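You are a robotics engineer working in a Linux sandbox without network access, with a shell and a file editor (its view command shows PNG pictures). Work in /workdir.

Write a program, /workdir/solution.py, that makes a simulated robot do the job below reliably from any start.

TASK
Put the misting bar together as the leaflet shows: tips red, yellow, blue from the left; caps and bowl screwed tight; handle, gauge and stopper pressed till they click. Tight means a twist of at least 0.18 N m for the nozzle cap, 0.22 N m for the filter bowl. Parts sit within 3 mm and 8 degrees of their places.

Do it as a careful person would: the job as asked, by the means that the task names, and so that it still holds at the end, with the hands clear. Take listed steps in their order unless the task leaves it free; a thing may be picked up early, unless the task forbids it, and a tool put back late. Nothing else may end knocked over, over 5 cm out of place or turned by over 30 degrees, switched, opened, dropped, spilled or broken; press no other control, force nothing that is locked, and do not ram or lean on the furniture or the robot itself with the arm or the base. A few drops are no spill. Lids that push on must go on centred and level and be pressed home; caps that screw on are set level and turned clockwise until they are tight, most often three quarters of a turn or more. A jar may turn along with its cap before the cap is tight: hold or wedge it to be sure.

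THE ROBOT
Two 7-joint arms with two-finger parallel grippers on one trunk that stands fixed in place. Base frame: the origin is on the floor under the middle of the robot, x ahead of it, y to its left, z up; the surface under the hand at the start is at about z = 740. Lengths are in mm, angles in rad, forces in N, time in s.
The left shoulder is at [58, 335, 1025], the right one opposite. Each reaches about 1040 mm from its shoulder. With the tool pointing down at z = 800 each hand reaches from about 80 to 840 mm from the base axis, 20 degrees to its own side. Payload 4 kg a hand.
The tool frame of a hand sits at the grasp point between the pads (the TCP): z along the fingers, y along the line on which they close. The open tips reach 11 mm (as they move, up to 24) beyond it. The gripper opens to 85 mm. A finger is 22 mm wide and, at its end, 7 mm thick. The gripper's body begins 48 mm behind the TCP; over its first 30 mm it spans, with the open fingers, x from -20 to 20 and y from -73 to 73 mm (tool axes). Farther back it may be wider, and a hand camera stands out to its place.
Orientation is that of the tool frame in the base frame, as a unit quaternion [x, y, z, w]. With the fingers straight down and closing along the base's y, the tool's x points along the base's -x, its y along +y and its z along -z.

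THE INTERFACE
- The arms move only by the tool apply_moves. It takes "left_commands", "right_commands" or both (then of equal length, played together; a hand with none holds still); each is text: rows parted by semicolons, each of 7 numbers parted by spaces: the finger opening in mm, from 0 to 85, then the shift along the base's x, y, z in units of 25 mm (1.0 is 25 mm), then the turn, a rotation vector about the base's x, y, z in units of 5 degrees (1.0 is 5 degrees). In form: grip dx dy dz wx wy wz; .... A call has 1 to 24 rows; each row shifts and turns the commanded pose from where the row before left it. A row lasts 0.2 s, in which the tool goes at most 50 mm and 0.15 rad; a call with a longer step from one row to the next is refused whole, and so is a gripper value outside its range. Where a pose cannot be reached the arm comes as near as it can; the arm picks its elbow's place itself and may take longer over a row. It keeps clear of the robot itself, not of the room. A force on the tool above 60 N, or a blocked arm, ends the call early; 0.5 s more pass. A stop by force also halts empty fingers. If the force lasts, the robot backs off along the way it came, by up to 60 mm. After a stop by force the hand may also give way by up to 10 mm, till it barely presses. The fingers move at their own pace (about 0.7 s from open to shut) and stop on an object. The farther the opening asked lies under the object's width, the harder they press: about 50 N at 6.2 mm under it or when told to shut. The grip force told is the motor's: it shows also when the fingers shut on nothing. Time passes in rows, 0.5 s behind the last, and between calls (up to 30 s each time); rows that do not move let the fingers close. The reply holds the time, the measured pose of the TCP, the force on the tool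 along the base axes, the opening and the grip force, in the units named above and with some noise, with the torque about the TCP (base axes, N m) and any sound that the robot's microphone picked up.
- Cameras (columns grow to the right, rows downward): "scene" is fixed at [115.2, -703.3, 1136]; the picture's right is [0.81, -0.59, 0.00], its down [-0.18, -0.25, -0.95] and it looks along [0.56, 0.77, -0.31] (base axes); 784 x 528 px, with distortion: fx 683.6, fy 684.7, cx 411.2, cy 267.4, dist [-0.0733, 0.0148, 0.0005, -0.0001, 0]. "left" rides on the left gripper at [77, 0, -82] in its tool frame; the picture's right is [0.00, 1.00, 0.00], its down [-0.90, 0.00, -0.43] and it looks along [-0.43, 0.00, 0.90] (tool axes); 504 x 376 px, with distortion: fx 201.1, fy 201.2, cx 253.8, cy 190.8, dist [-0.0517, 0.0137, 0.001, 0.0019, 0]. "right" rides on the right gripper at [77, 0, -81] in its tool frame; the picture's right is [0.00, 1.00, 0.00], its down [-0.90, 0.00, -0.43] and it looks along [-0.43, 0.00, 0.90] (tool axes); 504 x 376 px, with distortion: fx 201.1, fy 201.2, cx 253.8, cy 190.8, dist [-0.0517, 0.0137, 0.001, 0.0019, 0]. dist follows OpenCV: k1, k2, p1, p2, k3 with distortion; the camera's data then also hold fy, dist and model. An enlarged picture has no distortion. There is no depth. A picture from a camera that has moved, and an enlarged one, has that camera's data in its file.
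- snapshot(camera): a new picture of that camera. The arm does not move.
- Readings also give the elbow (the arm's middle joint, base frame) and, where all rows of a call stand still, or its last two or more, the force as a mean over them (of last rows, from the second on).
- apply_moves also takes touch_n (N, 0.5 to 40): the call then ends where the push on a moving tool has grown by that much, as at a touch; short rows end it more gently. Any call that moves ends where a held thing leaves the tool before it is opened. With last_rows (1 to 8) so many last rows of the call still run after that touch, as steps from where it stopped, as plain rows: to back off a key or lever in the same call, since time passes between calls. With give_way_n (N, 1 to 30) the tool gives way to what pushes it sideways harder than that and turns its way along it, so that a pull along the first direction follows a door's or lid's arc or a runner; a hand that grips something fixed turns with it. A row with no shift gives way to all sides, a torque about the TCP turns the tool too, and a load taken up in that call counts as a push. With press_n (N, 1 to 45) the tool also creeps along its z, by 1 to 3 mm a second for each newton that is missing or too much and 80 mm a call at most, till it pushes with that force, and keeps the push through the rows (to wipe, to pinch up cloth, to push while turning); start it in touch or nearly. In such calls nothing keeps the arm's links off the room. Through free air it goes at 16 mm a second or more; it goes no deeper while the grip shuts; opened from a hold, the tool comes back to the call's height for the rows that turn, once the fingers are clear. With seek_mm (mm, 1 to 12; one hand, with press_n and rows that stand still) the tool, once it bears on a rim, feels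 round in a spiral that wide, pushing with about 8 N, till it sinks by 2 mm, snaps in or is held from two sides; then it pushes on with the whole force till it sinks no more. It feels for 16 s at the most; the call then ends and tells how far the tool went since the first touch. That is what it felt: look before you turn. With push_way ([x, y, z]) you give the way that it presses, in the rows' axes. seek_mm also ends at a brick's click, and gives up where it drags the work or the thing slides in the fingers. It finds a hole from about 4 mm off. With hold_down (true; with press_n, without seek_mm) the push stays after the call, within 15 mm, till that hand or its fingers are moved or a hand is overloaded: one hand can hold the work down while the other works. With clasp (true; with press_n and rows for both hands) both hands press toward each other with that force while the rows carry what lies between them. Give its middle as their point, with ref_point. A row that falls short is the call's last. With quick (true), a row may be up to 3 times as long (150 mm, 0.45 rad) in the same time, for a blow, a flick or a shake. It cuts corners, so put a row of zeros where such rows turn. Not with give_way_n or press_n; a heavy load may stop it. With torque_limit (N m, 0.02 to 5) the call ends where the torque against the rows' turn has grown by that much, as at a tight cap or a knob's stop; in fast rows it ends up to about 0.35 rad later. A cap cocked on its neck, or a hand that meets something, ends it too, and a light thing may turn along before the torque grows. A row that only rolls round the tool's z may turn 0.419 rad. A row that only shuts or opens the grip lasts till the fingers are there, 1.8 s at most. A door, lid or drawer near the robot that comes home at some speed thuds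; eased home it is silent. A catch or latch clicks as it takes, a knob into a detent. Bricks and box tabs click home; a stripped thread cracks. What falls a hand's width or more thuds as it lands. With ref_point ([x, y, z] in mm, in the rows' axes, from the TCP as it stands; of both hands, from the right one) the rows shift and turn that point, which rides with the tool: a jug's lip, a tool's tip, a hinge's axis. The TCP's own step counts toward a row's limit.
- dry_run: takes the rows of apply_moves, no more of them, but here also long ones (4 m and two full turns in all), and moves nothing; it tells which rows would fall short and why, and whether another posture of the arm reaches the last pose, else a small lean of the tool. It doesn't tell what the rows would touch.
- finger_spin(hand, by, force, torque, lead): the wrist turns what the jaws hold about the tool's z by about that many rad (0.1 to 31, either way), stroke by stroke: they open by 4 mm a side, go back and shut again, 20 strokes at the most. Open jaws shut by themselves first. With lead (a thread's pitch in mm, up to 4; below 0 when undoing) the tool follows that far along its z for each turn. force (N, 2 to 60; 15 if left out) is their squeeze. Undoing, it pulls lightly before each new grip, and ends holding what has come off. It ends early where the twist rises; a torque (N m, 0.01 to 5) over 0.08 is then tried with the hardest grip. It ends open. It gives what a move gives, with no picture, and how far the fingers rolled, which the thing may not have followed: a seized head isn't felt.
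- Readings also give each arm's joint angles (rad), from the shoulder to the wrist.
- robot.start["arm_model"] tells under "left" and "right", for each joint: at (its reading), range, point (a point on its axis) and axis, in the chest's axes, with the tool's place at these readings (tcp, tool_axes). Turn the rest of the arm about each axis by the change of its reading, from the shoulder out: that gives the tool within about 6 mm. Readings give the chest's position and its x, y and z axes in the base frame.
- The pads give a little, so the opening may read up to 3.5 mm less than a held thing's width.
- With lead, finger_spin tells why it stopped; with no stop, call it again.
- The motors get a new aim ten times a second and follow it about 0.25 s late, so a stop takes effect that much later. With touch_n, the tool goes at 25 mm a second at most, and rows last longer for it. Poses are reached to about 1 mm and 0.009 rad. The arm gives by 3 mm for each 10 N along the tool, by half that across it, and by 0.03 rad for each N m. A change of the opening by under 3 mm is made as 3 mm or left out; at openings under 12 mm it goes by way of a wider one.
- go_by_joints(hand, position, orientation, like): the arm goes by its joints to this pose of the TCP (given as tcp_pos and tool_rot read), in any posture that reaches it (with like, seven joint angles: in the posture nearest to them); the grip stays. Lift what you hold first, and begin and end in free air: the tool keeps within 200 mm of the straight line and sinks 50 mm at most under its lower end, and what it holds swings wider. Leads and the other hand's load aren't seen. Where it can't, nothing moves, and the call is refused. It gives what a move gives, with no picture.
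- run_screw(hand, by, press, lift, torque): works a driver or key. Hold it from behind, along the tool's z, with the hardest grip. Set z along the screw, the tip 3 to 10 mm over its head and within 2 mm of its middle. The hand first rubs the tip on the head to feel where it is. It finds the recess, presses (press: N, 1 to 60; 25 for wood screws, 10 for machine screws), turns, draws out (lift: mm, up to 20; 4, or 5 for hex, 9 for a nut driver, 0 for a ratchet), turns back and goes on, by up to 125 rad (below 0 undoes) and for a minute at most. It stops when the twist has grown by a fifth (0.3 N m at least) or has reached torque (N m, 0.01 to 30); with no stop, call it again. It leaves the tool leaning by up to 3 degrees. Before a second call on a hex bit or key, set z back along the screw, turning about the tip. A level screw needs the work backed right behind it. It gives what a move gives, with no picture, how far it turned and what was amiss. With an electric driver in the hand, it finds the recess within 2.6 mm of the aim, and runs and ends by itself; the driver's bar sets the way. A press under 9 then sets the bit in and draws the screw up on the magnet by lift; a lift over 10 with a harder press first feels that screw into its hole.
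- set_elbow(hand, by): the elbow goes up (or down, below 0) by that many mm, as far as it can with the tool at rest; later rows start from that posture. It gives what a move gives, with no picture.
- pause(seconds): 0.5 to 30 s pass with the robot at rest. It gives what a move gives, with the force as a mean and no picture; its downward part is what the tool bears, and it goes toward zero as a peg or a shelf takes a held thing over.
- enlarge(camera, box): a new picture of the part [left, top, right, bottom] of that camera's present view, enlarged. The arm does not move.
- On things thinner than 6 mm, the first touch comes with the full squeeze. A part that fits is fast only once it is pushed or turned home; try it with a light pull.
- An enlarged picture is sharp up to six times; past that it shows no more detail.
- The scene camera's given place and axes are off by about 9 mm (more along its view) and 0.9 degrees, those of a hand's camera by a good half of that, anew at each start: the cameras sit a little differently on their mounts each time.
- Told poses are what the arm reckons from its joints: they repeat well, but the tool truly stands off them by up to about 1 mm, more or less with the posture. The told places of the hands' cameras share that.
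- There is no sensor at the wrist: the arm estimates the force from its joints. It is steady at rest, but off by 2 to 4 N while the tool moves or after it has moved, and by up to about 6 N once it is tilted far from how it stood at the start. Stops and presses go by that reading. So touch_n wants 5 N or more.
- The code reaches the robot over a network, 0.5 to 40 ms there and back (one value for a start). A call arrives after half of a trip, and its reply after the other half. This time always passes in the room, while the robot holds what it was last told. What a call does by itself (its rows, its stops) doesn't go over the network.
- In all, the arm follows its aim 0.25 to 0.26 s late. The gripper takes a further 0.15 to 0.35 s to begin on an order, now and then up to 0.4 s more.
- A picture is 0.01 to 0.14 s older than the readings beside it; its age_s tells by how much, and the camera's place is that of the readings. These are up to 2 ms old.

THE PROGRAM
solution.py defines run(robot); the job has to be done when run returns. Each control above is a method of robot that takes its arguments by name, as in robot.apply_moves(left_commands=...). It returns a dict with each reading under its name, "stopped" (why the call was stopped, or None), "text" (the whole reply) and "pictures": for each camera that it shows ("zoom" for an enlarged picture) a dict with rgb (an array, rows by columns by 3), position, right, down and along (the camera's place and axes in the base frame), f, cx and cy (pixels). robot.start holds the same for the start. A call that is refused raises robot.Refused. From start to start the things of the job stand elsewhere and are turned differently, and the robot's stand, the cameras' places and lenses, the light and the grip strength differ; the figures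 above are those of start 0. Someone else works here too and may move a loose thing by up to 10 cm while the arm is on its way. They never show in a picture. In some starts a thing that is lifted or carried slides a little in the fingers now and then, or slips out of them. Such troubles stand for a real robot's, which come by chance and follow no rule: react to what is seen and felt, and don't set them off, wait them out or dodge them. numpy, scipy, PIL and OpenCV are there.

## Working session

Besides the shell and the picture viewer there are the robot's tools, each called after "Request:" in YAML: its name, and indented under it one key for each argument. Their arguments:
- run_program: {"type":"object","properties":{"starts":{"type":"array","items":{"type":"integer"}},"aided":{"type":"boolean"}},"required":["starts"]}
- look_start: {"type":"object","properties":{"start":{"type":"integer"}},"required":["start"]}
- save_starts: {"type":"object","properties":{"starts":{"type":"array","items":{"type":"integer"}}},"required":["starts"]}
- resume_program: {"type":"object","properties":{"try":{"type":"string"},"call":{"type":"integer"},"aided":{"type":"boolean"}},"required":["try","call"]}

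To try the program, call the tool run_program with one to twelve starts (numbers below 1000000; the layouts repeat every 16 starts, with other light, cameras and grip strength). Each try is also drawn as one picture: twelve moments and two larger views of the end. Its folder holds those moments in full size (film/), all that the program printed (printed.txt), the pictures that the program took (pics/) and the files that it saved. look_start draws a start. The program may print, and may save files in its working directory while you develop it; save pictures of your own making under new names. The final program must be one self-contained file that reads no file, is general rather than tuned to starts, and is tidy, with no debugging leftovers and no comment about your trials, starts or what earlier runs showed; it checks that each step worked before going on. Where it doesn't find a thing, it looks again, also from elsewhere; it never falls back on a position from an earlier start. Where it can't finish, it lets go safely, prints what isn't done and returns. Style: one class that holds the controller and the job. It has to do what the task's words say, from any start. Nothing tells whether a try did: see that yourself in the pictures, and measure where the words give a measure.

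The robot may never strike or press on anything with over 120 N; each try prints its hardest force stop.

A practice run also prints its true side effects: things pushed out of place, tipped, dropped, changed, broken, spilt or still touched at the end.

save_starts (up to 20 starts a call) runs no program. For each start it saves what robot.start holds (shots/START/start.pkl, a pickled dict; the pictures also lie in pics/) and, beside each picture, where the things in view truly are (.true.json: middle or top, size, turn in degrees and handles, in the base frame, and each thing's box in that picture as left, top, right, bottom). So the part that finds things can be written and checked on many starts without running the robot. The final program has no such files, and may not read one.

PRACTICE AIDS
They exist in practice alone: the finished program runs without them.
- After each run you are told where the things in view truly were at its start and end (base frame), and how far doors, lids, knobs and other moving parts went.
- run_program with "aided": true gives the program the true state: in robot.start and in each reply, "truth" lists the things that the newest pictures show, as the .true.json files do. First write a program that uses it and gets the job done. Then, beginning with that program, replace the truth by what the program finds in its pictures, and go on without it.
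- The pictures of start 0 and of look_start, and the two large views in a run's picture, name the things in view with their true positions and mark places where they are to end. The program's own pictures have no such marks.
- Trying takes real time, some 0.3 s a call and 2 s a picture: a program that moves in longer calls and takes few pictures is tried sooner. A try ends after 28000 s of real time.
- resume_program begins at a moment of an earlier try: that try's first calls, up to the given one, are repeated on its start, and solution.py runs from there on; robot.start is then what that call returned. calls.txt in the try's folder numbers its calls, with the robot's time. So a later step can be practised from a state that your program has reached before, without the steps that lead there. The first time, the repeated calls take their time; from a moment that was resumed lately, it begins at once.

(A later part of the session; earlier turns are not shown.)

View /workdir/v/a.png

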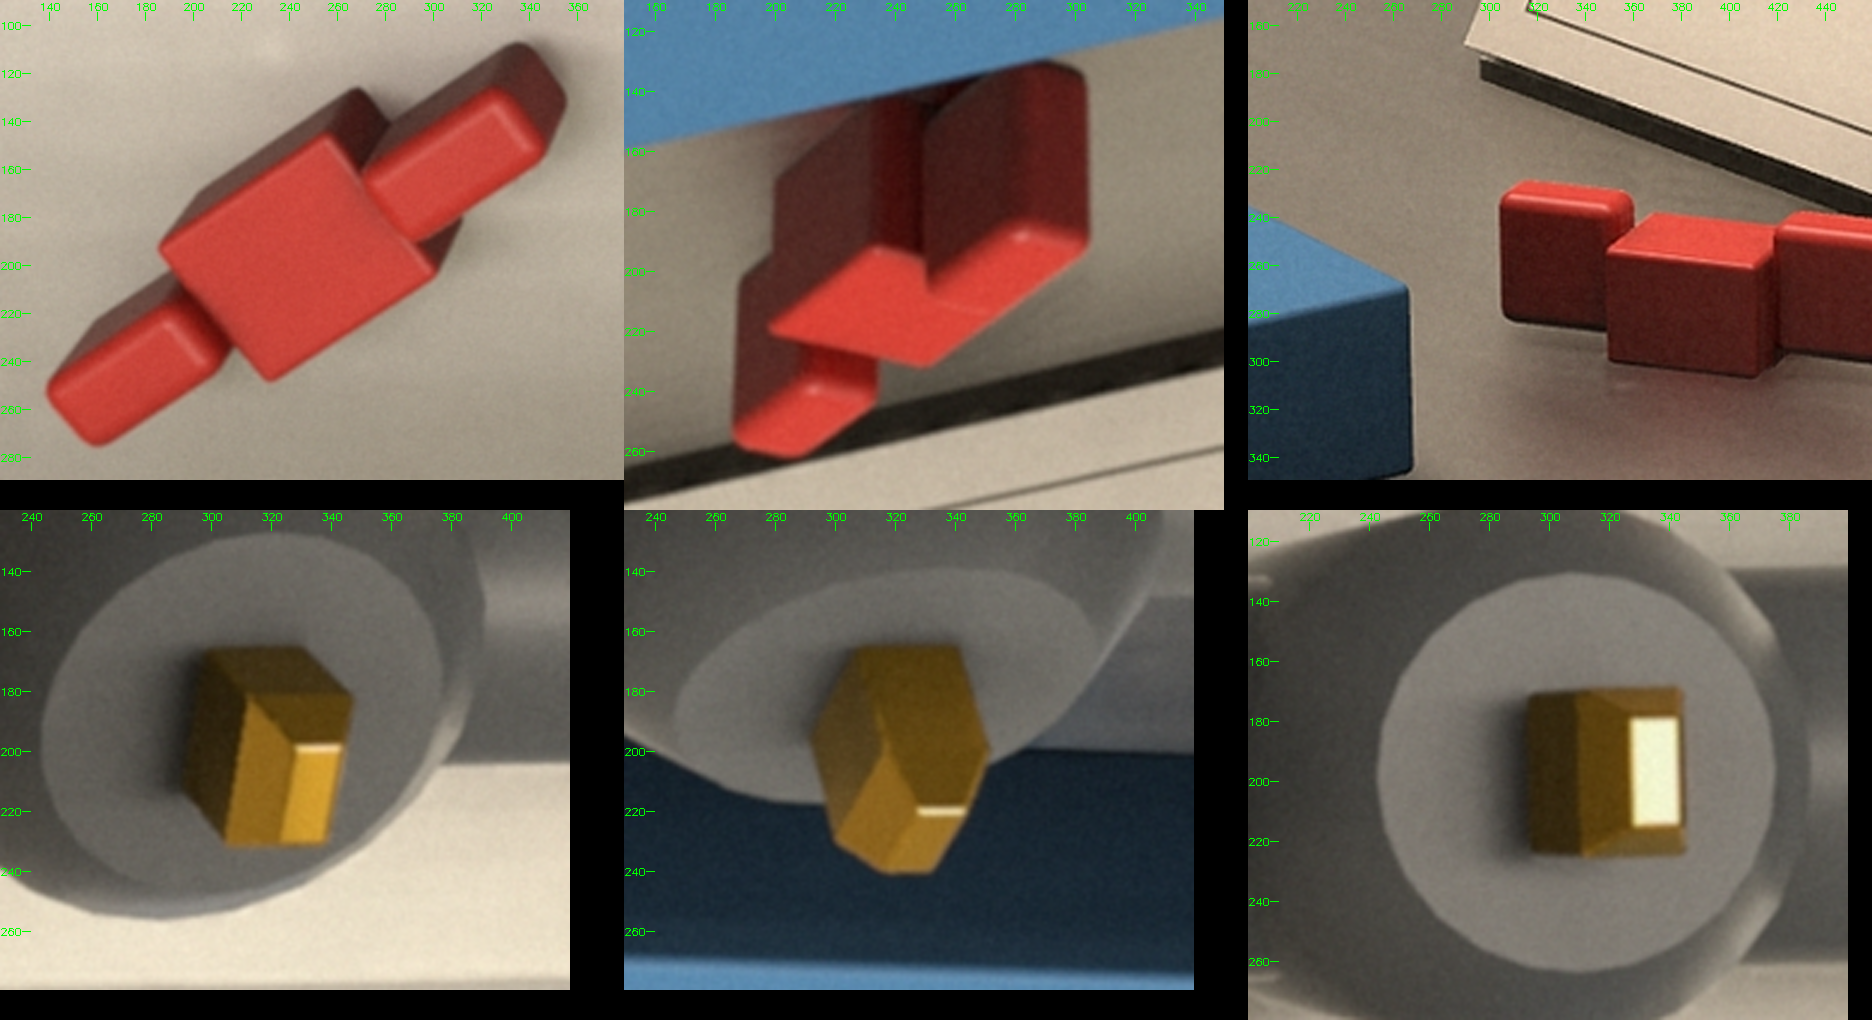

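```bash
cd /workdir && ls -la . dev runs && cat dev/lib0.py && cat dev/vis0.py
```

```text
.:
total 88
drwxr-xr-x  8 agent agent 4096 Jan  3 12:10 .
drwxr-xr-x 22 root  root  4096 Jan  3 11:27 ..
drwxr-xr-x  2 agent agent 4096 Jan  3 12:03 dev
-rw-r--r--  1 agent agent  566 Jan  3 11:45 mont.py
drwxr-xr-x  2 agent agent 4096 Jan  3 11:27 pics
drwxr-xr-x  6 agent agent 4096 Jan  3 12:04 runs
drwxr-xr-x 24 agent agent 4096 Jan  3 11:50 shots
-rw-r--r--  1 agent agent 6335 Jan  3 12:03 solution.py
drwxr-xr-x  3 agent agent 4096 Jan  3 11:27 start0
-rw-r--r--  1 agent agent  730 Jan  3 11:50 t1.py
-rw-r--r--  1 agent agent  986 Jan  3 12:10 t10.py
-rw-r--r--  1 agent agent  869 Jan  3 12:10 t11.py
-rw-r--r--  1 agent agent  843 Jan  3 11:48 t2.py
-rw-r--r--  1 agent agent  597 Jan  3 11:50 t3.py
-rw-r--r--  1 agent agent 1165 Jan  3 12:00 t4.py
-rw-r--r--  1 agent agent 1814 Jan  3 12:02 t5.py
-rw-r--r--  1 agent agent  475 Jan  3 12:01 t6.py
-rw-r--r--  1 agent agent 3260 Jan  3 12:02 t7.py
-rw-r--r--  1 agent agent 1502 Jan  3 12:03 t8.py
-rw-r--r--  1 agent agent  414 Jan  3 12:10 t9.py
drwxr-xr-x  2 agent agent 4096 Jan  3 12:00 v

dev:
total 36
drwxr-xr-x 2 agent agent 4096 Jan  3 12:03 .
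drwxr-xr-x 8 agent agent 4096 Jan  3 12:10 ..
-rw-r--r-- 1 agent agent  783 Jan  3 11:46 e1.py
-rw-r--r-- 1 agent agent 1757 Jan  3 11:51 e2.py
-rw-r--r-- 1 agent agent 1871 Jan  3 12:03 e3.py
-rw-r--r-- 1 agent agent 4464 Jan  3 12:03 lib0.py
-rw-r--r-- 1 agent agent 8102 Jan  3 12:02 vis0.py

runs:
total 24
drwxr-xr-x 6 agent agent 4096 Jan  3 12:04 .
drwxr-xr-x 8 agent agent 4096 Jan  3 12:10 ..
drwxr-xr-x 4 agent agent 4096 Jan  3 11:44 002_start0
drwxr-xr-x 4 agent agent 4096 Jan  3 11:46 003_start0
drwxr-xr-x 4 agent agent 4096 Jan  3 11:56 005_start0
drwxr-xr-x 4 agent agent 4096 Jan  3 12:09 006_start0
import time, pickle, os, sys
import numpy as np
import cv2
from PIL import Image
from scipy.spatial.transform import Rotation as Rot
DOWN=np.diag([-1.,1.,-1.])
def rz(d): return Rot.from_euler('z',d,degrees=True).as_matrix()
def ry(d): return Rot.from_euler('y',d,degrees=True).as_matrix()
def rx(d): return Rot.from_euler('x',d,degrees=True).as_matrix()
class Dev:
    def __init__(s,robot):
        s.r=robot; s.st=dict(robot.start); s.grip={'left':s.st.get('left_opening',85),'right':s.st.get('right_opening',85)}; s.n=0; s.log=[]
        s.grip={k:min(85,v) for k,v in s.grip.items()}
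    def call(s,name,**kw):
        t=time.time()
        r=getattr(s.r,name)(**kw)
        s.st.update({k:v for k,v in r.items() if k not in('pictures',)})
        s.last=r
        s.dt=time.time()-t
        return r
    def pos(s,h): return np.array(s.st[h+'_tcp_pos'])
    def rot(s,h): return Rot.from_quat(s.st[h+'_tool_rot']).as_matrix()
    def rows(s,h,p,R,g,step=45,ang=0.14):
        d=np.array(p,float)-s.pos(h); w=Rot.from_matrix(R@s.rot(h).T).as_rotvec()
        n=int(max(1,np.ceil(np.linalg.norm(d)/step),np.ceil(np.linalg.norm(w)/ang)))
        row='%.2f %.4f %.4f %.4f %.4f %.4f %.4f'%(g,*(d/n/25),*(np.degrees(w)/n/5))
        return [row]*n
    def move(s,h,p,R=None,g=None,step=45,ang=.14,**kw):
        if R is None: R=s.rot(h)
        if g is not None: s.grip[h]=g
        rows=s.rows(h,p,R,s.grip[h],step,ang)
        while rows:
            r=s.call('apply_moves',**{h+'_commands':';'.join(rows[:24])},**kw); rows=rows[24:]
            if r['stopped']: break
        e=s.pos(h)-p; ew=np.degrees(Rot.from_matrix(s.rot(h)@R.T).as_rotvec())
        print('move',h,np.round(p,1),'err',np.round(e,1),np.round(ew,2),'F',s.st[h+'_contact_force'],'stopped',r['stopped'],'t',s.st['time'],'real %.1f'%s.dt,list(r['pictures']))
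        return r
    def zoom(s,cam,box,tag=''):
        r=s.call('enlarge',camera=cam,box=[int(b) for b in box]); p=r['pictures']['zoom']; s.keep(p,cam,tag); return p
    def snap(s,cam,tag=''):
        r=s.call('snapshot',camera=cam); p=r['pictures'][cam]; s.keep(p,cam,tag); return p
    def keep(s,p,cam,tag):
        q=dict(p); q['cam']=cam; q['tag']=tag; q['truth']=s.last.get('truth')
        if cam!='scene': q['tcp']=s.pos(cam); q['R']=s.rot(cam); q['joints']=s.st[cam+'_joint angles']
        pickle.dump(q,open('p%03d.pkl'%s.n,'wb')); Image.fromarray(p['rgb']).save('p%03d.png'%s.n); print('pic',s.n,cam,tag,p['rgb'].shape,'f',p['f'],'real %.1f'%s.dt); s.n+=1
def project(p,X):
    d=np.atleast_2d(X)-p['position']
    x=d@p['right'];y=d@p['down'];z=d@p['along']
    u=x/z;v=y/z
    if 'dist' in p:
        k1,k2,p1,p2,k3=p['dist'];r2=u*u+v*v;k=1+k1*r2+k2*r2*r2+k3*r2**3
        u,v=u*k+2*p1*u*v+p2*(r2+2*u*u),v*k+p1*(r2+2*v*v)+2*p2*u*v
    return np.stack([p['cx']+p['f']*u,p['cy']+p.get('fy',p['f'])*v],-1)
CAM_T=np.array([77.5,0.5,-81.5]); CAM_R=np.array([[0,1,0],[-.9025,0,-.4306],[-.4306,0,.9025]]).T
def nomcam(d,h):
    R=d.rot(h); C=R@CAM_R
    return dict(position=d.pos(h)+R@CAM_T,right=C[:,0],down=C[:,1],along=C[:,2],f=201.1,cx=253.8,cy=190.8,dist=[-0.0517,0.0137,0.001,0.0019,0])
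def zoomat(d,h,X,size,tag=''):
    c=nomcam(d,h); uv=project(c,np.array(X,float))[0]; z=(np.array(X)-c['position'])@c['along']
    hh=max(63,size*201/z); w=hh*504/376
    l=np.clip(uv[0]-w/2,0,504-w); t=np.clip(uv[1]-hh/2,0,376-hh)
    return d.zoom(h,[l,t,l+w,t+hh],tag)
def lookat(d,h,X,R,dist,off=0,**kw):
    v=CAM_R@np.array([0,np.sin(np.radians(off)),np.cos(np.radians(off))])
    return d.move(h,np.array(X)-R@(CAM_T+v*dist),R,**kw)
def tipz(o): return 11+np.sqrt(57.5**2-(o/2-5.5)**2)-44
def show(d,h,tag=''):
    s=d.st; print('   ',tag,'t',s['time'],'pos',s[h+'_tcp_pos'],'F',s[h+'_contact_force'],'T',s[h+'_ft_torque'],'open',s[h+'_opening'],s[h+'_grip_force'],'| stop:',d.last['stopped'],'|',[l for l in d.last['text'].split('\n') if not l.startswith(('left_','right_','chest','time'))],'real %.1f'%d.dt)
def cmd(d,h,rows,tag='',**kw):
    d.grip[h]=rows[-1][0]
    r=d.call('apply_moves',**{h+'_commands':';'.join('%.2f %.4f %.4f %.4f %.4f %.4f %.4f'%(q[0],*(np.array(q[1:4])/25),*(np.array((list(q[4:])+[0,0,0])[:3])/5)) for q in rows)},**kw); show(d,h,tag); return r
def truth(d,name,near):
    c=[t for t in d.last.get('truth',[]) if name in t['name']]
    c.sort(key=lambda t:np.linalg.norm(np.array(t['centre'])-near))
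    print('    truth',{k:v for k,v in c[0].items() if k not in('box','size')} if c else None)
import numpy as np, cv2, pickle
from types import SimpleNamespace as NS
from scipy.spatial.transform import Rotation as Rot
from scipy.optimize import least_squares
def unit(v): v=np.asarray(v,float); return v/np.maximum(np.linalg.norm(v,axis=-1,keepdims=True),1e-12)
def turn(w): return Rot.from_rotvec(w).as_matrix()
def mkview(p,mount=np.zeros(6)):
    A=np.stack([p['right'],p['down'],p['along']],1); u,_,vt=np.linalg.svd(A); A=u@vt
    return NS(rgb=p['rgb'],eye=p['position']+A@mount[:3],axes=A@turn(mount[3:]),f=np.array([p['f'],p.get('fy',p['f'])]),c=np.array([p['cx'],p['cy']]),dist=np.array(p.get('dist',np.zeros(5)),float),
              img=cv2.GaussianBlur(20*np.sqrt(p['rgb'].astype(np.float32)+10),(0,0),0.9),raw=p)
def project(v,X):
    q=(np.asarray(X,float)-v.eye)@v.axes; n=q[...,:2]/np.maximum(q[...,2:],1e-3)
    if v.dist.any():
        k1,k2,p1,p2,_=v.dist; x,y=n[...,0],n[...,1]; r2=x*x+y*y; k=1+k1*r2+k2*r2*r2
        n=np.stack([x*k+2*p1*x*y+p2*(r2+2*x*x),y*k+p1*(r2+2*y*y)+2*p2*x*y],-1)
    return v.c+v.f*n
def ray(v,uv):
    K=np.array([[v.f[0],0,v.c[0]],[0,v.f[1],v.c[1]],[0,0,1]])
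    n=cv2.undistortPoints(np.asarray(uv,float).reshape(-1,1,2),K,v.dist)[:,0]
    return unit(np.c_[n,np.ones(len(n))]@v.axes.T).reshape(np.shape(uv)[:-1]+(3,))
def atz(v,uv,z):
    d=ray(v,uv); return v.eye+d*((z-v.eye[2])/d[...,2])[...,None]
def load(run,i): return pickle.load(open(f'/workdir/runs/{run}/p{i:03d}.pkl','rb'))

def lathe(profile,hide=None):
    """A turned body from its (radius, height) outline, which runs from the foot outward, up and back in."""
    P=np.array([q[:2] for q in profile],float); cell=0.1; show=[len(q)<3 for q in profile]
    lo=P[:,1].min()-1; solid=np.zeros((int((P[:,1].max()+1-lo)/cell)+1,int((P[:,0].max()+1)/cell)+1),np.uint8)
    cv2.fillPoly(solid,[np.round((P-[0,lo])/cell).astype(np.int32)],1)
    d=np.roll(P,-1,0)-P; n=unit(np.c_[d[:,1],-d[:,0]])
    return NS(kind='lathe',show=show,P=P,n=n,solid=solid.astype(bool),lo=lo,cell=cell,span=np.hypot(2*P[:,0].max(),np.ptp(P[:,1])))
def inside(s,X):
    i=((X[...,2]-s.lo)/s.cell+.5).astype(int); j=(np.hypot(X[...,0],X[...,1])/s.cell+.5).astype(int)
    ok=(i>=0)&(i<s.solid.shape[0])&(j<s.solid.shape[1])
    return ok&s.solid[np.where(ok,i,0),np.where(ok,j,0)]
def outline(s,eye,gap=1.0,key=None):
    """returns points, tangents, ids(vertex index, frac, theta)"""
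    rho=np.hypot(eye[0],eye[1]); phi=np.arctan2(eye[1],eye[0]); out=[]
    P,n=s.P,s.n
    for k in range(len(P)):
        r,z=P[k]; r1,z1=P[(k+1)%len(P)]
        if r>0.3 and s.show[k]:
            th=np.linspace(0,2*np.pi,max(12,int(2*np.pi*r/gap)),endpoint=False)
            m=unit(n[k]+n[k-1]); c,sn=np.cos(th),np.sin(th); o=np.ones_like(th)
            out.append(np.c_[r*c,r*sn,z*o,-sn,c,0*o,m[0]*c,m[0]*sn,m[1]*o,k*o,0*o,th])
        if n[k,0]>0.05 and rho>1e-6:
            cs=(r*n[k,0]-n[k,1]*(eye[2]-z))/(rho*n[k,0]); L=np.hypot(r1-r,z1-z)
            if abs(cs)<1 and L>gap*.7:
                t=(np.arange(max(1,int(L/gap)))+.5)/max(1,int(L/gap)); o=np.ones_like(t)
                for th in (phi+np.arccos(cs),phi-np.arccos(cs)):
                    c,sn=np.cos(th),np.sin(th); rr=r+t*(r1-r)
                    out.append(np.c_[rr*c,rr*sn,z+t*(z1-z),(r1-r)/L*c*o,(r1-r)/L*sn*o,(z1-z)/L*o,n[k,0]*c*o,n[k,0]*sn*o,n[k,1]*o,k*o,t,th*o])
    E=np.concatenate(out); X=E[:,:3]; S=X+0.25*E[:,6:9]
    steps=s.span*np.linspace(0.1,1,36)**2
    hid=inside(s,S[:,None]+unit(eye-S)[:,None]*steps[:,None]).any(1)
    E=E[~hid]
    return E[:,:3],E[:,3:6],E[:,9:]
def edges(v,uv,nrm,reach,floor=2.0):
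    """nearest strong edge along each normal: offset, strength"""
    t=np.arange(-reach-2,reach+2.1,1.0,dtype=np.float32); tan=nrm[:,::-1]*[1,-1]
    prof=0
    for a in (-1.5,0,1.5):
        g=(uv+a*tan)[:,None]+nrm[:,None]*t[None,:,None]
        prof=prof+cv2.remap(v.img,g[...,0].astype(np.float32),g[...,1].astype(np.float32),cv2.INTER_LINEAR,borderMode=cv2.BORDER_REPLICATE)/3
    G=np.linalg.norm(prof[:,2:]-prof[:,:-2],axis=2)/2
    peak=(G[:,1:-1]>=G[:,:-2])&(G[:,1:-1]>G[:,2:])&(G[:,1:-1]>floor)
    tt=t[2:-2]
    sc=np.where(peak,np.sqrt(np.minimum(G[:,1:-1],40))*np.exp(-(tt/(0.8*reach))**2),0)
    j=sc.argmax(1); i=np.arange(len(j)); a,b,c=G[i,j],G[i,j+1],G[i,j+2]
    off=tt[j]+0.5*(a-c)/np.minimum(a-2*b+c,-1e-6)
    ok=sc[i,j]>0
    return np.where(ok,off,0),np.where(ok,b,0)
def match(v,s,R,t,reach,gap=1.0):
    X,T,ids=outline(s,R.T@(v.eye-t),gap); W=X@R.T+t
    uv=project(v,W); tv=project(v,W+0.1*T@R.T)-uv; nrm=unit(tv[:,::-1]*[1,-1])
    h,w=v.img.shape[:2]; ok=(uv>3).all(1)&(uv[:,0]<w-4)&(uv[:,1]<h-4)
    X,uv,nrm,ids=X[ok],uv[ok],nrm[ok],ids[ok]
    if len(X)==0: return X,uv,nrm,np.zeros(0),ids
    off,st=edges(v,uv,nrm,reach)
    return X,uv+nrm*off[:,None],nrm,st,ids
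def draw(v,items,scale=1,col=(0,255,0)):
    im=cv2.resize(v.rgb,None,fx=scale,fy=scale,interpolation=cv2.INTER_CUBIC)
    for s,R,t in items:
        X,T,_=outline(s,R.T@(v.eye-t),0.8)
        for u in (project(v,X@R.T+t)+.5)*scale-.5:
            if 0<=u[0]<im.shape[1]-1 and 0<=u[1]<im.shape[0]-1: cv2.circle(im,(int(u[0]*16),int(u[1]*16)),12,col,-1,cv2.LINE_AA,4)
    return im
def axisframe(a):
    a=unit(a); x=unit(np.cross([0,1,0] if abs(a[1])<.9 else [1,0,0],a)); return np.stack([x,np.cross(a,x),a],1)
def devfit(build,x0,sig,reaches=(10,6,4,3,2.5,2.5)):
    """build(x)-> list of (raw picture, mount, profile, R, t)"""
    x=np.array(x0,float); x0=x.copy(); sig=np.array(sig,float); cache={}
    for reach in reaches:
        M=[]
        for p,m,prof,R,t in build(x):
            v=mkview(p,m); X,uv,nrm,st,ids=match(v,lathe(prof),R,t,reach); k=st>0
            M.append((uv[k],nrm[k],ids[k],np.sqrt(np.minimum(st[k],15)/15),len(k)))
        def res(x):
            out=[]
            for (p,m,prof,R,t),(uv,nrm,ids,w,_) in zip(build(x),M):
                v=mkview({**p,'rgb':p['rgb'][:2,:2]},m); P=np.array([q[:2] for q in prof],float); k=ids[:,0].astype(int)
                q=P[k]+ids[:,1:2]*(P[(k+1)%len(P)]-P[k]); X=np.c_[q[:,0]*np.cos(ids[:,2]),q[:,0]*np.sin(ids[:,2]),q[:,1]]
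                out.append(w*((project(v,X@R.T+t)-uv)*nrm).sum(1))
            return np.concatenate(out)
        for it in range(3):
            r=res(x); J=np.stack([(res(x+np.eye(len(x))[i]*1e-3*min(sig[i],1))-r)/(1e-3*min(sig[i],1)) for i in range(len(x))],1)
            w=1/(1+(r/(reach*.3))**2)/9
            H=J.T@(J*w[:,None])+np.diag(1/sig**2)
            x=x-np.linalg.solve(H,J.T@(w*r)+(x-x0)/sig**2)
    print('rms',np.sqrt(np.mean(r**2)).round(2),'med',np.median(abs(r)).round(2),'found',[round(len(m[0])/max(m[4],1),2) for m in M])
    return x,np.sqrt(np.diag(np.linalg.inv(H)))

def shift(v,s,R,t,reach=60):
    X,T,ids=outline(s,R.T@(v.eye-t),1.0); W=X@R.T+t
    uv=project(v,W); tv=project(v,W+0.1*T@R.T)-uv; nrm=unit(tv[:,::-1]*[1,-1])
    b=cv2.GaussianBlur(v.img,(0,0),1.2); gx,gy=cv2.Sobel(b,-1,1,0)/8,cv2.Sobel(b,-1,0,1)/8
    pad=reach+1; sc=0; h,w=gx.shape[:2]
    G=[np.pad(np.sqrt(np.minimum(np.linalg.norm(gx*np.cos(a)+gy*np.sin(a),axis=2),10)),pad) for a in np.arange(8)*np.pi/8]
    k=np.round(np.arctan2(nrm[:,1],nrm[:,0])/(np.pi/8)).astype(int)%8
    for (x,y),kk in zip(np.round(uv).astype(int),k):
        if 0<=x<w and 0<=y<h: sc=sc+G[kk][y+1:y+2*pad,x+1:x+2*pad]
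    y,x=np.unravel_index(np.argmax(sc),sc.shape)
    return project(v,t)+[x-reach,y-reach]
def tri(vs,uvs):
    A=np.zeros((3,3));b=np.zeros(3)
    for v,u in zip(vs,uvs):
        d=ray(v,u); M=np.eye(3)-np.outer(d,d); A+=M; b+=M@v.eye
    return np.linalg.solve(A,b)
def fit1(v,s,R,t,reaches=(8,5,3,2.5),sig=(10,10,10)):
    t0=np.array(t,float);t=t0.copy()
    for reach in reaches:
        X,uv,nrm,st,_=match(v,s,R,t,reach,.7); k=st>0; X,uv,nrm,w0=X[k],uv[k],nrm[k],np.minimum(st[k],12)/12
        for it in range(3):
            f=lambda t:((project(v,X@R.T+t)-uv)*nrm).sum(1)
            r=f(t);J=np.stack([(f(t+e*.01)-r)/.01 for e in np.eye(3)],1); w=w0/(1+(r/(reach*.3))**2)
            t=t-np.linalg.solve(J.T@(J*w[:,None])+np.diag(1/np.array(sig)**2.),J.T@(w*r)+(t-t0)/np.array(sig)**2)
    return t,np.median(abs(r))
```

```bash
cd /workdir && cat dev/e3.py && cat t7.py && cat t1.py && cat mont.py
```

```text
def run(robot):
    d=Dev(robot); h='right'
    sc=robot.start['pictures']['scene']
    P=np.array([420,-330,1030.]); los=P-sc['position']; az=np.degrees(np.arctan2(los[1],los[0]))
    for yaw,g in ((az-90,85),(az-90,30),(az,30),(az,85)):
        d.move(h,P,rz(yaw-(0 if yaw<0 else 0))@DOWN,g); cmd(d,h,[(g,0,0,0)])
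        for dz,hh in ((20,150),(110,330)):
            u=project(sc,P+[0,0,dz])[0]; t=max(0,u[1]-hh/2); d.zoom('scene',[u[0]-hh*.75,t,u[0]+hh*.75,t+hh],str((d.pos(h),yaw,g)))
    for g in (30,0):
        d.move(h,[420,-330,790],DOWN,g); cmd(d,h,[(g,0,0,-5)]*8,'table',touch_n=6); cmd(d,h,[(g,0,0,0)]*2); cmd(d,h,[(g,0,0,30)])
    N3=np.array([593.4,-84.7,806])
    def cycle(name,xy,top,depth,w,hgt,seat,force):
        z=top-depth+tipz(w); X=np.array([*xy,top])
        d.move(h,[*xy,z+60],DOWN,w+14); zoomat(d,h,X,50,name+' pre')
        d.move(h,[*xy,z],DOWN,step=20); cmd(d,h,[(w-force,0,0,0)],'close'); zoomat(d,h,X-[0,0,8],50,name+' closed')
        zs=seat+hgt-depth+tipz(w)
        d.move(h,[*xy,zs+30],DOWN); d.move(h,[*N3[:2],zs+30],DOWN); zoomat(d,h,[*N3[:2],seat+22],60,name+' hover'); truth(d,name,N3)
        print('expected tcp z',zs)
        cmd(d,h,[(w-force,0,0,-4)]*10,'down',touch_n=6); cmd(d,h,[(w-force,0,0,0)]*2,'rest'); zoomat(d,h,[*N3[:2],seat+12],60,name+' in'); truth(d,name,N3)
    cycle('strainer',(383,-138),768,9,17,28,806-18.5,3)
    cmd(d,h,[(35,0,0,0),(35,0,0,20),(35,0,0,20)],'release'); zoomat(d,h,N3,60,'done'); truth(d,'strainer',N3)
    cycle('blue',(611,-242),764,11,13,24,815.5-6.3,3)
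    cmd(d,h,[(35,0,0,0),(35,0,0,20),(35,0,0,20)],'release'); zoomat(d,h,N3+[0,0,15],60,'done'); truth(d,'blue',N3)
    cycle('cap',(434,-225),765,16,33,25,803,3)
    for i in range(2):
        d.call('finger_spin',hand=h,by=3.0,force=20,torque=0.25,lead=2); show(d,h,'spin'); zoomat(d,h,N3+[0,0,15],60,'done'); truth(d,'cap',N3)
import sys; sys.path.insert(0,'dev')
from vis0 import *
from mont import mont
np.set_printoptions(precision=2,suppress=True,linewidth=170)
run='005_start0'; I=np.eye(3)
M={'right':np.r_[5.3,.6,-3,np.radians([.4,.27,.3])],'left':np.r_[.45,1.43,0,np.radians([.21,.46,-.5])]}
FL=np.diag([1,-1,-1.])
def strainer(q): return [(0,0),(q[0],0),(q[1],q[2]),(q[1],q[3],0),(q[4],q[3]),(q[4],q[5]-.8),(q[4]-.8,q[5]),(q[6]+.8,q[5]),(q[6],q[5]-.8),(q[6],q[3],0),(0,q[3])]
def tip(q): return [(0,0),(q[0],0),(q[1],q[2]),(q[1],q[3],0),(q[4],q[3]),(q[4],q[5]),(q[6],q[5],0),(q[6],q[7]),(q[8],24),(0,24)]
def cap(q): return [(q[5],0,0),(q[0],0),(q[0],q[1],0),(q[2],q[1],0),(q[2],q[6]-.8),(q[2]-.8,q[6]),(q[3]+.8,q[6]),(q[3],q[6]-.8),(q[3],q[4],0),(q[5],q[4],0)]
def cart(q): return [(q[1],0),(q[0],0),(q[0],q[2]),(q[0]-.3,q[2]+.1,0),(q[0]-.3,58-q[2]-.1,0),(q[0],58-q[2]),(q[0],57.4),(q[0]-.6,58),(q[1]+q[3],58),(q[1],58-q[3])]
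def gauge(q): return [(0,0),(q[0],0),(q[1],q[2]),(q[1],q[3],0),(q[4],q[3]),(q[4],42),(q[5],42),(q[6],42),(0,42)]
def stopper(q): return [(0,0),(q[0],0),(q[1],q[2]),(q[1],q[3],0),(q[4],q[3]),(q[4],32-q[5]),(q[4]-q[5],32),(0,32)]
def bowl(q): return [(q[1],0),(q[0]-1,0),(q[0],1),(q[0],q[2]),(q[3],q[2],0),(q[3],q[4]),(0,q[4]),(0,q[2],0),(q[1],q[2],0)]
def seal(q): return [(q[1],1),(q[1]+1,0),(q[0]-1,0),(q[0],1),(q[0],3),(q[0]-1,4),(q[1]+1,4),(q[1],3)]
def head(q): return [(0,-50),(q[0],-50,0),(q[0],-q[1]),(q[2],-q[1],0),(q[2],-1.5),(q[2]-1.5,0),(q[3],0,0),(q[3],q[4]),(q[5],q[6]),(0,q[6])]
def lie(yaw,t=90): return axisframe([np.sin(np.radians(t))*np.cos(np.radians(yaw)),np.sin(np.radians(t))*np.sin(np.radians(yaw)),np.cos(np.radians(t))])
jobs={
'strainer':(strainer,[3.5,5,2.5,18,8.5,28,4],[((24,25),[543,-130,740],0,0),((32,33),[383,-138,740],0,0)]),
'tip':(tip,[1.8,3.3,3.5,7,9,9.5,6.3,21,4],[((26,27),[645,-151,764],0,180),((28,29),[611,-242,740],0,0),((34,),[615,6,752],0,0)]),
'cap':(cap,[16.3,19,16,7.3,20,11.5,25],[((30,31),[434,-225,740],0,0)]),
'cart':(cart,[13.2,6,3,1],[((72,73),[441,227,740],0,0)]),
'gauge':(gauge,[3,4.5,3,25,21,19,2],[((78,79),[493,350,740],0,0)]),
'stopper':(stopper,[2.3,3.7,3,16,7.5,1],[((80,81),[479,268,747.5],14,90)]),
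'bowl':(bowl,[25,21,17,22,76],[((74,75),[461,587,765],-10,91)]),
'seal':(seal,[24.3,19.5],[((70,71),[706,384,774],0,0)]),
'head':(head,[25,12,19.5,5.5,14,3.5,18],[((68,69),[582,290,812],0,0)]),
}
ims=[]
for name in sys.argv[1:] or jobs:
    fn,q0,inst=jobs[name]; x0=list(q0); sg=[.7]*len(q0); PP=[]
    for ids,t,yaw,tilt in inst:
        ps=[load(run,i) for i in ids]; PP.append(ps)
        vs=[mkview(p,M[p['cam']]) for p in ps]; uvs=[shift(v,lathe(fn(q0)),lie(yaw,tilt),np.array(t,float),60 if name!='head' else 120) for v in vs]
        t1=tri(vs,uvs) if len(vs)>1 else atz(vs[0],uvs[0],t[2]); print(name,t,t1)
        x0+=list(t1)+[yaw,tilt]; sg+=[3,3,3]+([5,2] if 0<tilt<180 else [1e-3,1e-3])
    def build(x):
        n=len(q0); return [(p,M[p['cam']],fn(x[:n]),lie(*x[n+5*j+3:n+5*j+5]),x[n+5*j:n+5*j+3]) for j,ps in enumerate(PP) for p in ps]
    x,sd=devfit(build,x0,sg,(12,8,6,4,3,3))
    print(x[:len(q0)],x[len(q0):]); print('  sd',sd[:len(q0)])
    for p,m,pr,R,t in build(x)[:4 if name=='tip' else 2]: ims.append(draw(mkview(p,m),[(lathe(pr),R,t)]))
mont(ims,'v/a.png',4)
import pickle,json,glob
import sys
for s in map(int,sys.argv[1:]):
    th={}
    for c in ['scene','left','right']:
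        d=json.load(open(f'shots/{s}/pics/000_{c}.true.json'))
        for t in d['things']:
            th[(t['name'],tuple(t['centre']))]=t
    st=pickle.load(open(f'shots/{s}/start.pkl','rb'))
    print('START',s,st['left_tcp_pos'],st['right_tcp_pos'],st['pictures']['scene']['position'],st['pictures']['scene']['along'], st['chest position'])
    for k in sorted(th):
        t=th[k]
        print('   %-18s'%t['name'],[int(v) for v in t['centre']],int(t['yaw']),t['tilt'],[int(v) for v in t['foot_top_z']], {a:b for a,b in t.items() if a not in('name','centre','yaw','tilt','foot_top_z','size','box')} or '')
import sys
from PIL import Image
def mont(files,out,cols=2,scale=1.0):
    ims=[Image.open(f).convert('RGB') if isinstance(f,str) else Image.fromarray(f) for f in files]
    w=max(i.width for i in ims);h=max(i.height for i in ims)
    rows=(len(ims)+cols-1)//cols
    M=Image.new('RGB',(w*cols,h*rows))
    for k,i in enumerate(ims): M.paste(i,((k%cols)*w,(k//cols)*h))
    if scale!=1: M=M.resize((int(M.width*scale),int(M.height*scale)),Image.LANCZOS)
    M.save(out)
if __name__=='__main__':
    mont(sys.argv[4:],sys.argv[1],int(sys.argv[2]),float(sys.argv[3]))
```

View /workdir/start0/pics/000_scene.png

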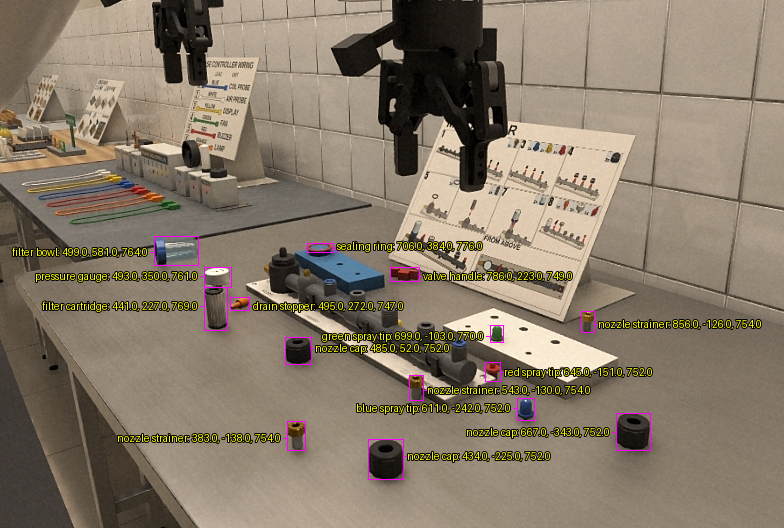

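```bash
cd /workdir && python3 t1.py 0 && cat t10.py t11.py dev/e2.py && python3 mont.py v/a.png 4 0.8 runs/005_start0/p0{38,42,58,62,66,68,69,76,77,89,70,74}.png && ls runs/003_start0
```

```text
START 0 [418.9, 190.3, 1104.3] [489.5, -234.8, 1031.7] [ 115.2 -703.3 1136. ] [ 0.5575  0.7695 -0.3116] [-0.1, 0.2, 1024.8]
   blue spray tip     [611, -242, 752] -110 0 [740, 764] 
   drain stopper      [495, 272, 747] -161 90 [740, 755] 
   filter bowl        [499, 581, 764] 80 91 [738, 790] 
   filter cartridge   [441, 227, 769] 106 0 [740, 798] 
   green spray tip    [699, -103, 770] -88 0 [758, 782] 
   nozzle cap         [434, -225, 752] 179 0 [740, 765] 
   nozzle cap         [485, 52, 752] -56 0 [740, 765] 
   nozzle cap         [667, -343, 752] -79 0 [740, 765] 
   nozzle strainer    [383, -138, 754] -40 0 [740, 768] 
   nozzle strainer    [543, -130, 754] -3 0 [740, 768] 
   nozzle strainer    [856, -126, 754] 141 0 [740, 768] 
   pressure gauge     [493, 350, 761] -75 0 [740, 782] 
   red spray tip      [645, -151, 752] -160 180 [740, 764] 
   sealing ring       [706, 384, 776] -93 0 [774, 778] 
   valve handle       [786, 223, 749] -148 0 [740, 759] 
   yellow spray tip   [615, 6, 764] -42 0 [752, 776] 
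import sys; sys.path.insert(0,'dev')
from vis0 import *
from mont import mont
M={'right':np.r_[5.47,.57,-4.5,np.radians([.43,.24,-1.06])],'left':np.r_[.45,1.43,0,np.radians([.21,.46,-.5])]}
def rect(v,z,x0,x1,y0,y1,res):
    X,Y=np.meshgrid(np.arange(x1,x0,-res),np.arange(y1,y0,-res),indexing='ij')
    uv=project(v,np.stack([X,Y,0*X+z],-1)).astype(np.float32)
    im=cv2.remap(v.rgb,uv[...,0],uv[...,1],cv2.INTER_CUBIC)
    for x in range(int(np.ceil(x0/50))*50,x1,50):
        r=int((x1-x)/res); cv2.line(im,(0,r),(im.shape[1],r),(0,255,0),1); cv2.putText(im,str(x),(2,r-2),0,.4,(255,255,0))
    for y in range(int(np.ceil(y0/50))*50,y1,50):
        c=int((y1-y)/res); cv2.line(im,(c,0),(c,im.shape[0]),(0,255,0),1); cv2.putText(im,str(y),(c+2,12),0,.4,(255,255,0))
    return im
if __name__=='__main__':
    a=mkview(load('005_start0',67),M['left']); b=mkview(load('005_start0',23),M['right'])
    mont([rect(a,752,520,950,-100,450,.6),rect(b,758,520,950,-350,200,.6)],'v/a.png',2)
exec(open('t10.py').read().split("if __name__")[0])
np.set_printoptions(precision=1,suppress=True,linewidth=170)
run='005_start0'
def crop(i,box,s,run=run):
    im=load(run,i)['rgb'][box[1]:box[3],box[0]:box[2]]; im=cv2.resize(im,None,fx=s,fy=s,interpolation=cv2.INTER_CUBIC)
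    for x in range(box[0]//20*20+20,box[2],20): cv2.putText(im,str(x),(int((x-box[0]+.5)*s)-10,10),0,.35,(0,255,0)); cv2.line(im,(int((x-box[0]+.5)*s),12),(int((x-box[0]+.5)*s),20),(0,255,0))
    for y in range(box[1]//20*20+20,box[3],20): cv2.putText(im,str(y),(0,int((y-box[1]+.5)*s)+4),0,.35,(0,255,0)); cv2.line(im,(22,int((y-box[1]+.5)*s)),(30,int((y-box[1]+.5)*s)),(0,255,0))
    return im
mont([crop(76,(120,90,380,290),2.4),crop(77,(150,110,350,280),3),crop(89,(200,150,460,350),2.4),crop(38,(230,120,420,280),3),crop(58,(230,120,420,280),3),crop(62,(200,110,400,280),3)],'v/a.png',3)
def run(robot):
    d=Dev(robot)
    G=np.array([586,133,797.]);D=np.array([597,-150,797.])
    d.move('left',[420,420,1050],DOWN)
    for yaw,tilt,dist in [(0,0,170),(90,0,170),(45,0,260),(-45,0,170),(-90,0,170),(0,-30,170),(0,25,170),(0,0,330)]:
        lookat(d,'right',D,rz(yaw)@ry(tilt)@DOWN,dist)
        zoomat(d,'right',D,50,'drain')
        zoomat(d,'right',D+[-2,47,0],50,'n3')
        d.snap('right','wide')
    for X,tag in [([543,-130,754],'strainer'),([645,-151,752],'red'),([611,-242,752],'blue'),([434,-225,752],'cap'),([383,-138,754],'strainer'),([615,6,764],'yellow')]:
        for yaw,tilt,dist,off in [(0,0,200,-20),(30,-30,290,10)]:
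            lookat(d,'right',X,rz(yaw)@ry(tilt)@DOWN,dist,off)
            if d.pos('right')[2]<830: print('LOW')
            zoomat(d,'right',X,60,tag)
    d.move('right',[420,-420,1050],DOWN)
    for yaw,tilt,dist in [(0,0,170),(-90,0,170),(-45,0,260),(45,0,170),(90,0,170),(0,-30,170),(0,25,170),(0,0,330)]:
        lookat(d,'left',G,rz(yaw)@ry(tilt)@DOWN,dist)
        zoomat(d,'left',G,50,'gauge port')
        zoomat(d,'left',G+[2,-60,0],50,'n1')
        zoomat(d,'left',G+[-2,60,0],60,'valve')
        d.snap('left','wide')
    for X,tag,sz in [([580,255,800],'filter',100),([706,384,776],'ring',80),([441,227,769],'cart',90),([499,581,764],'bowl',120),([786,223,749],'handle',80),([493,350,761],'gauge',80),([495,272,747],'stopper',60)]:
        for yaw,tilt,dist,off in [(0,0,230,-20),(-30,-30,310,10)]:
            lookat(d,'left',X,rz(yaw)@ry(tilt)@DOWN,dist,off)
            zoomat(d,'left',X,sz,tag)
    for box in ([240,230,370,317],[300,260,430,347],[370,290,500,377],[400,320,530,407],[260,400,390,487],[180,255,310,342],[130,215,260,302],[340,230,470,317]):
        d.zoom('scene',box)
calls.txt
film
film.png
p000.pkl
p000.png
p001.pkl
p001.png
p002.pkl
p002.png
p003.pkl
p003.png
p004.pkl
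p004.png
p005.pkl
p005.png
p006.pkl
p006.png
p007.pkl
p007.png
p008.pkl
p008.png
p009.pkl
p009.png
p010.pkl
p010.png
p011.pkl
p011.png
pics
printed.txt
solution.py
```

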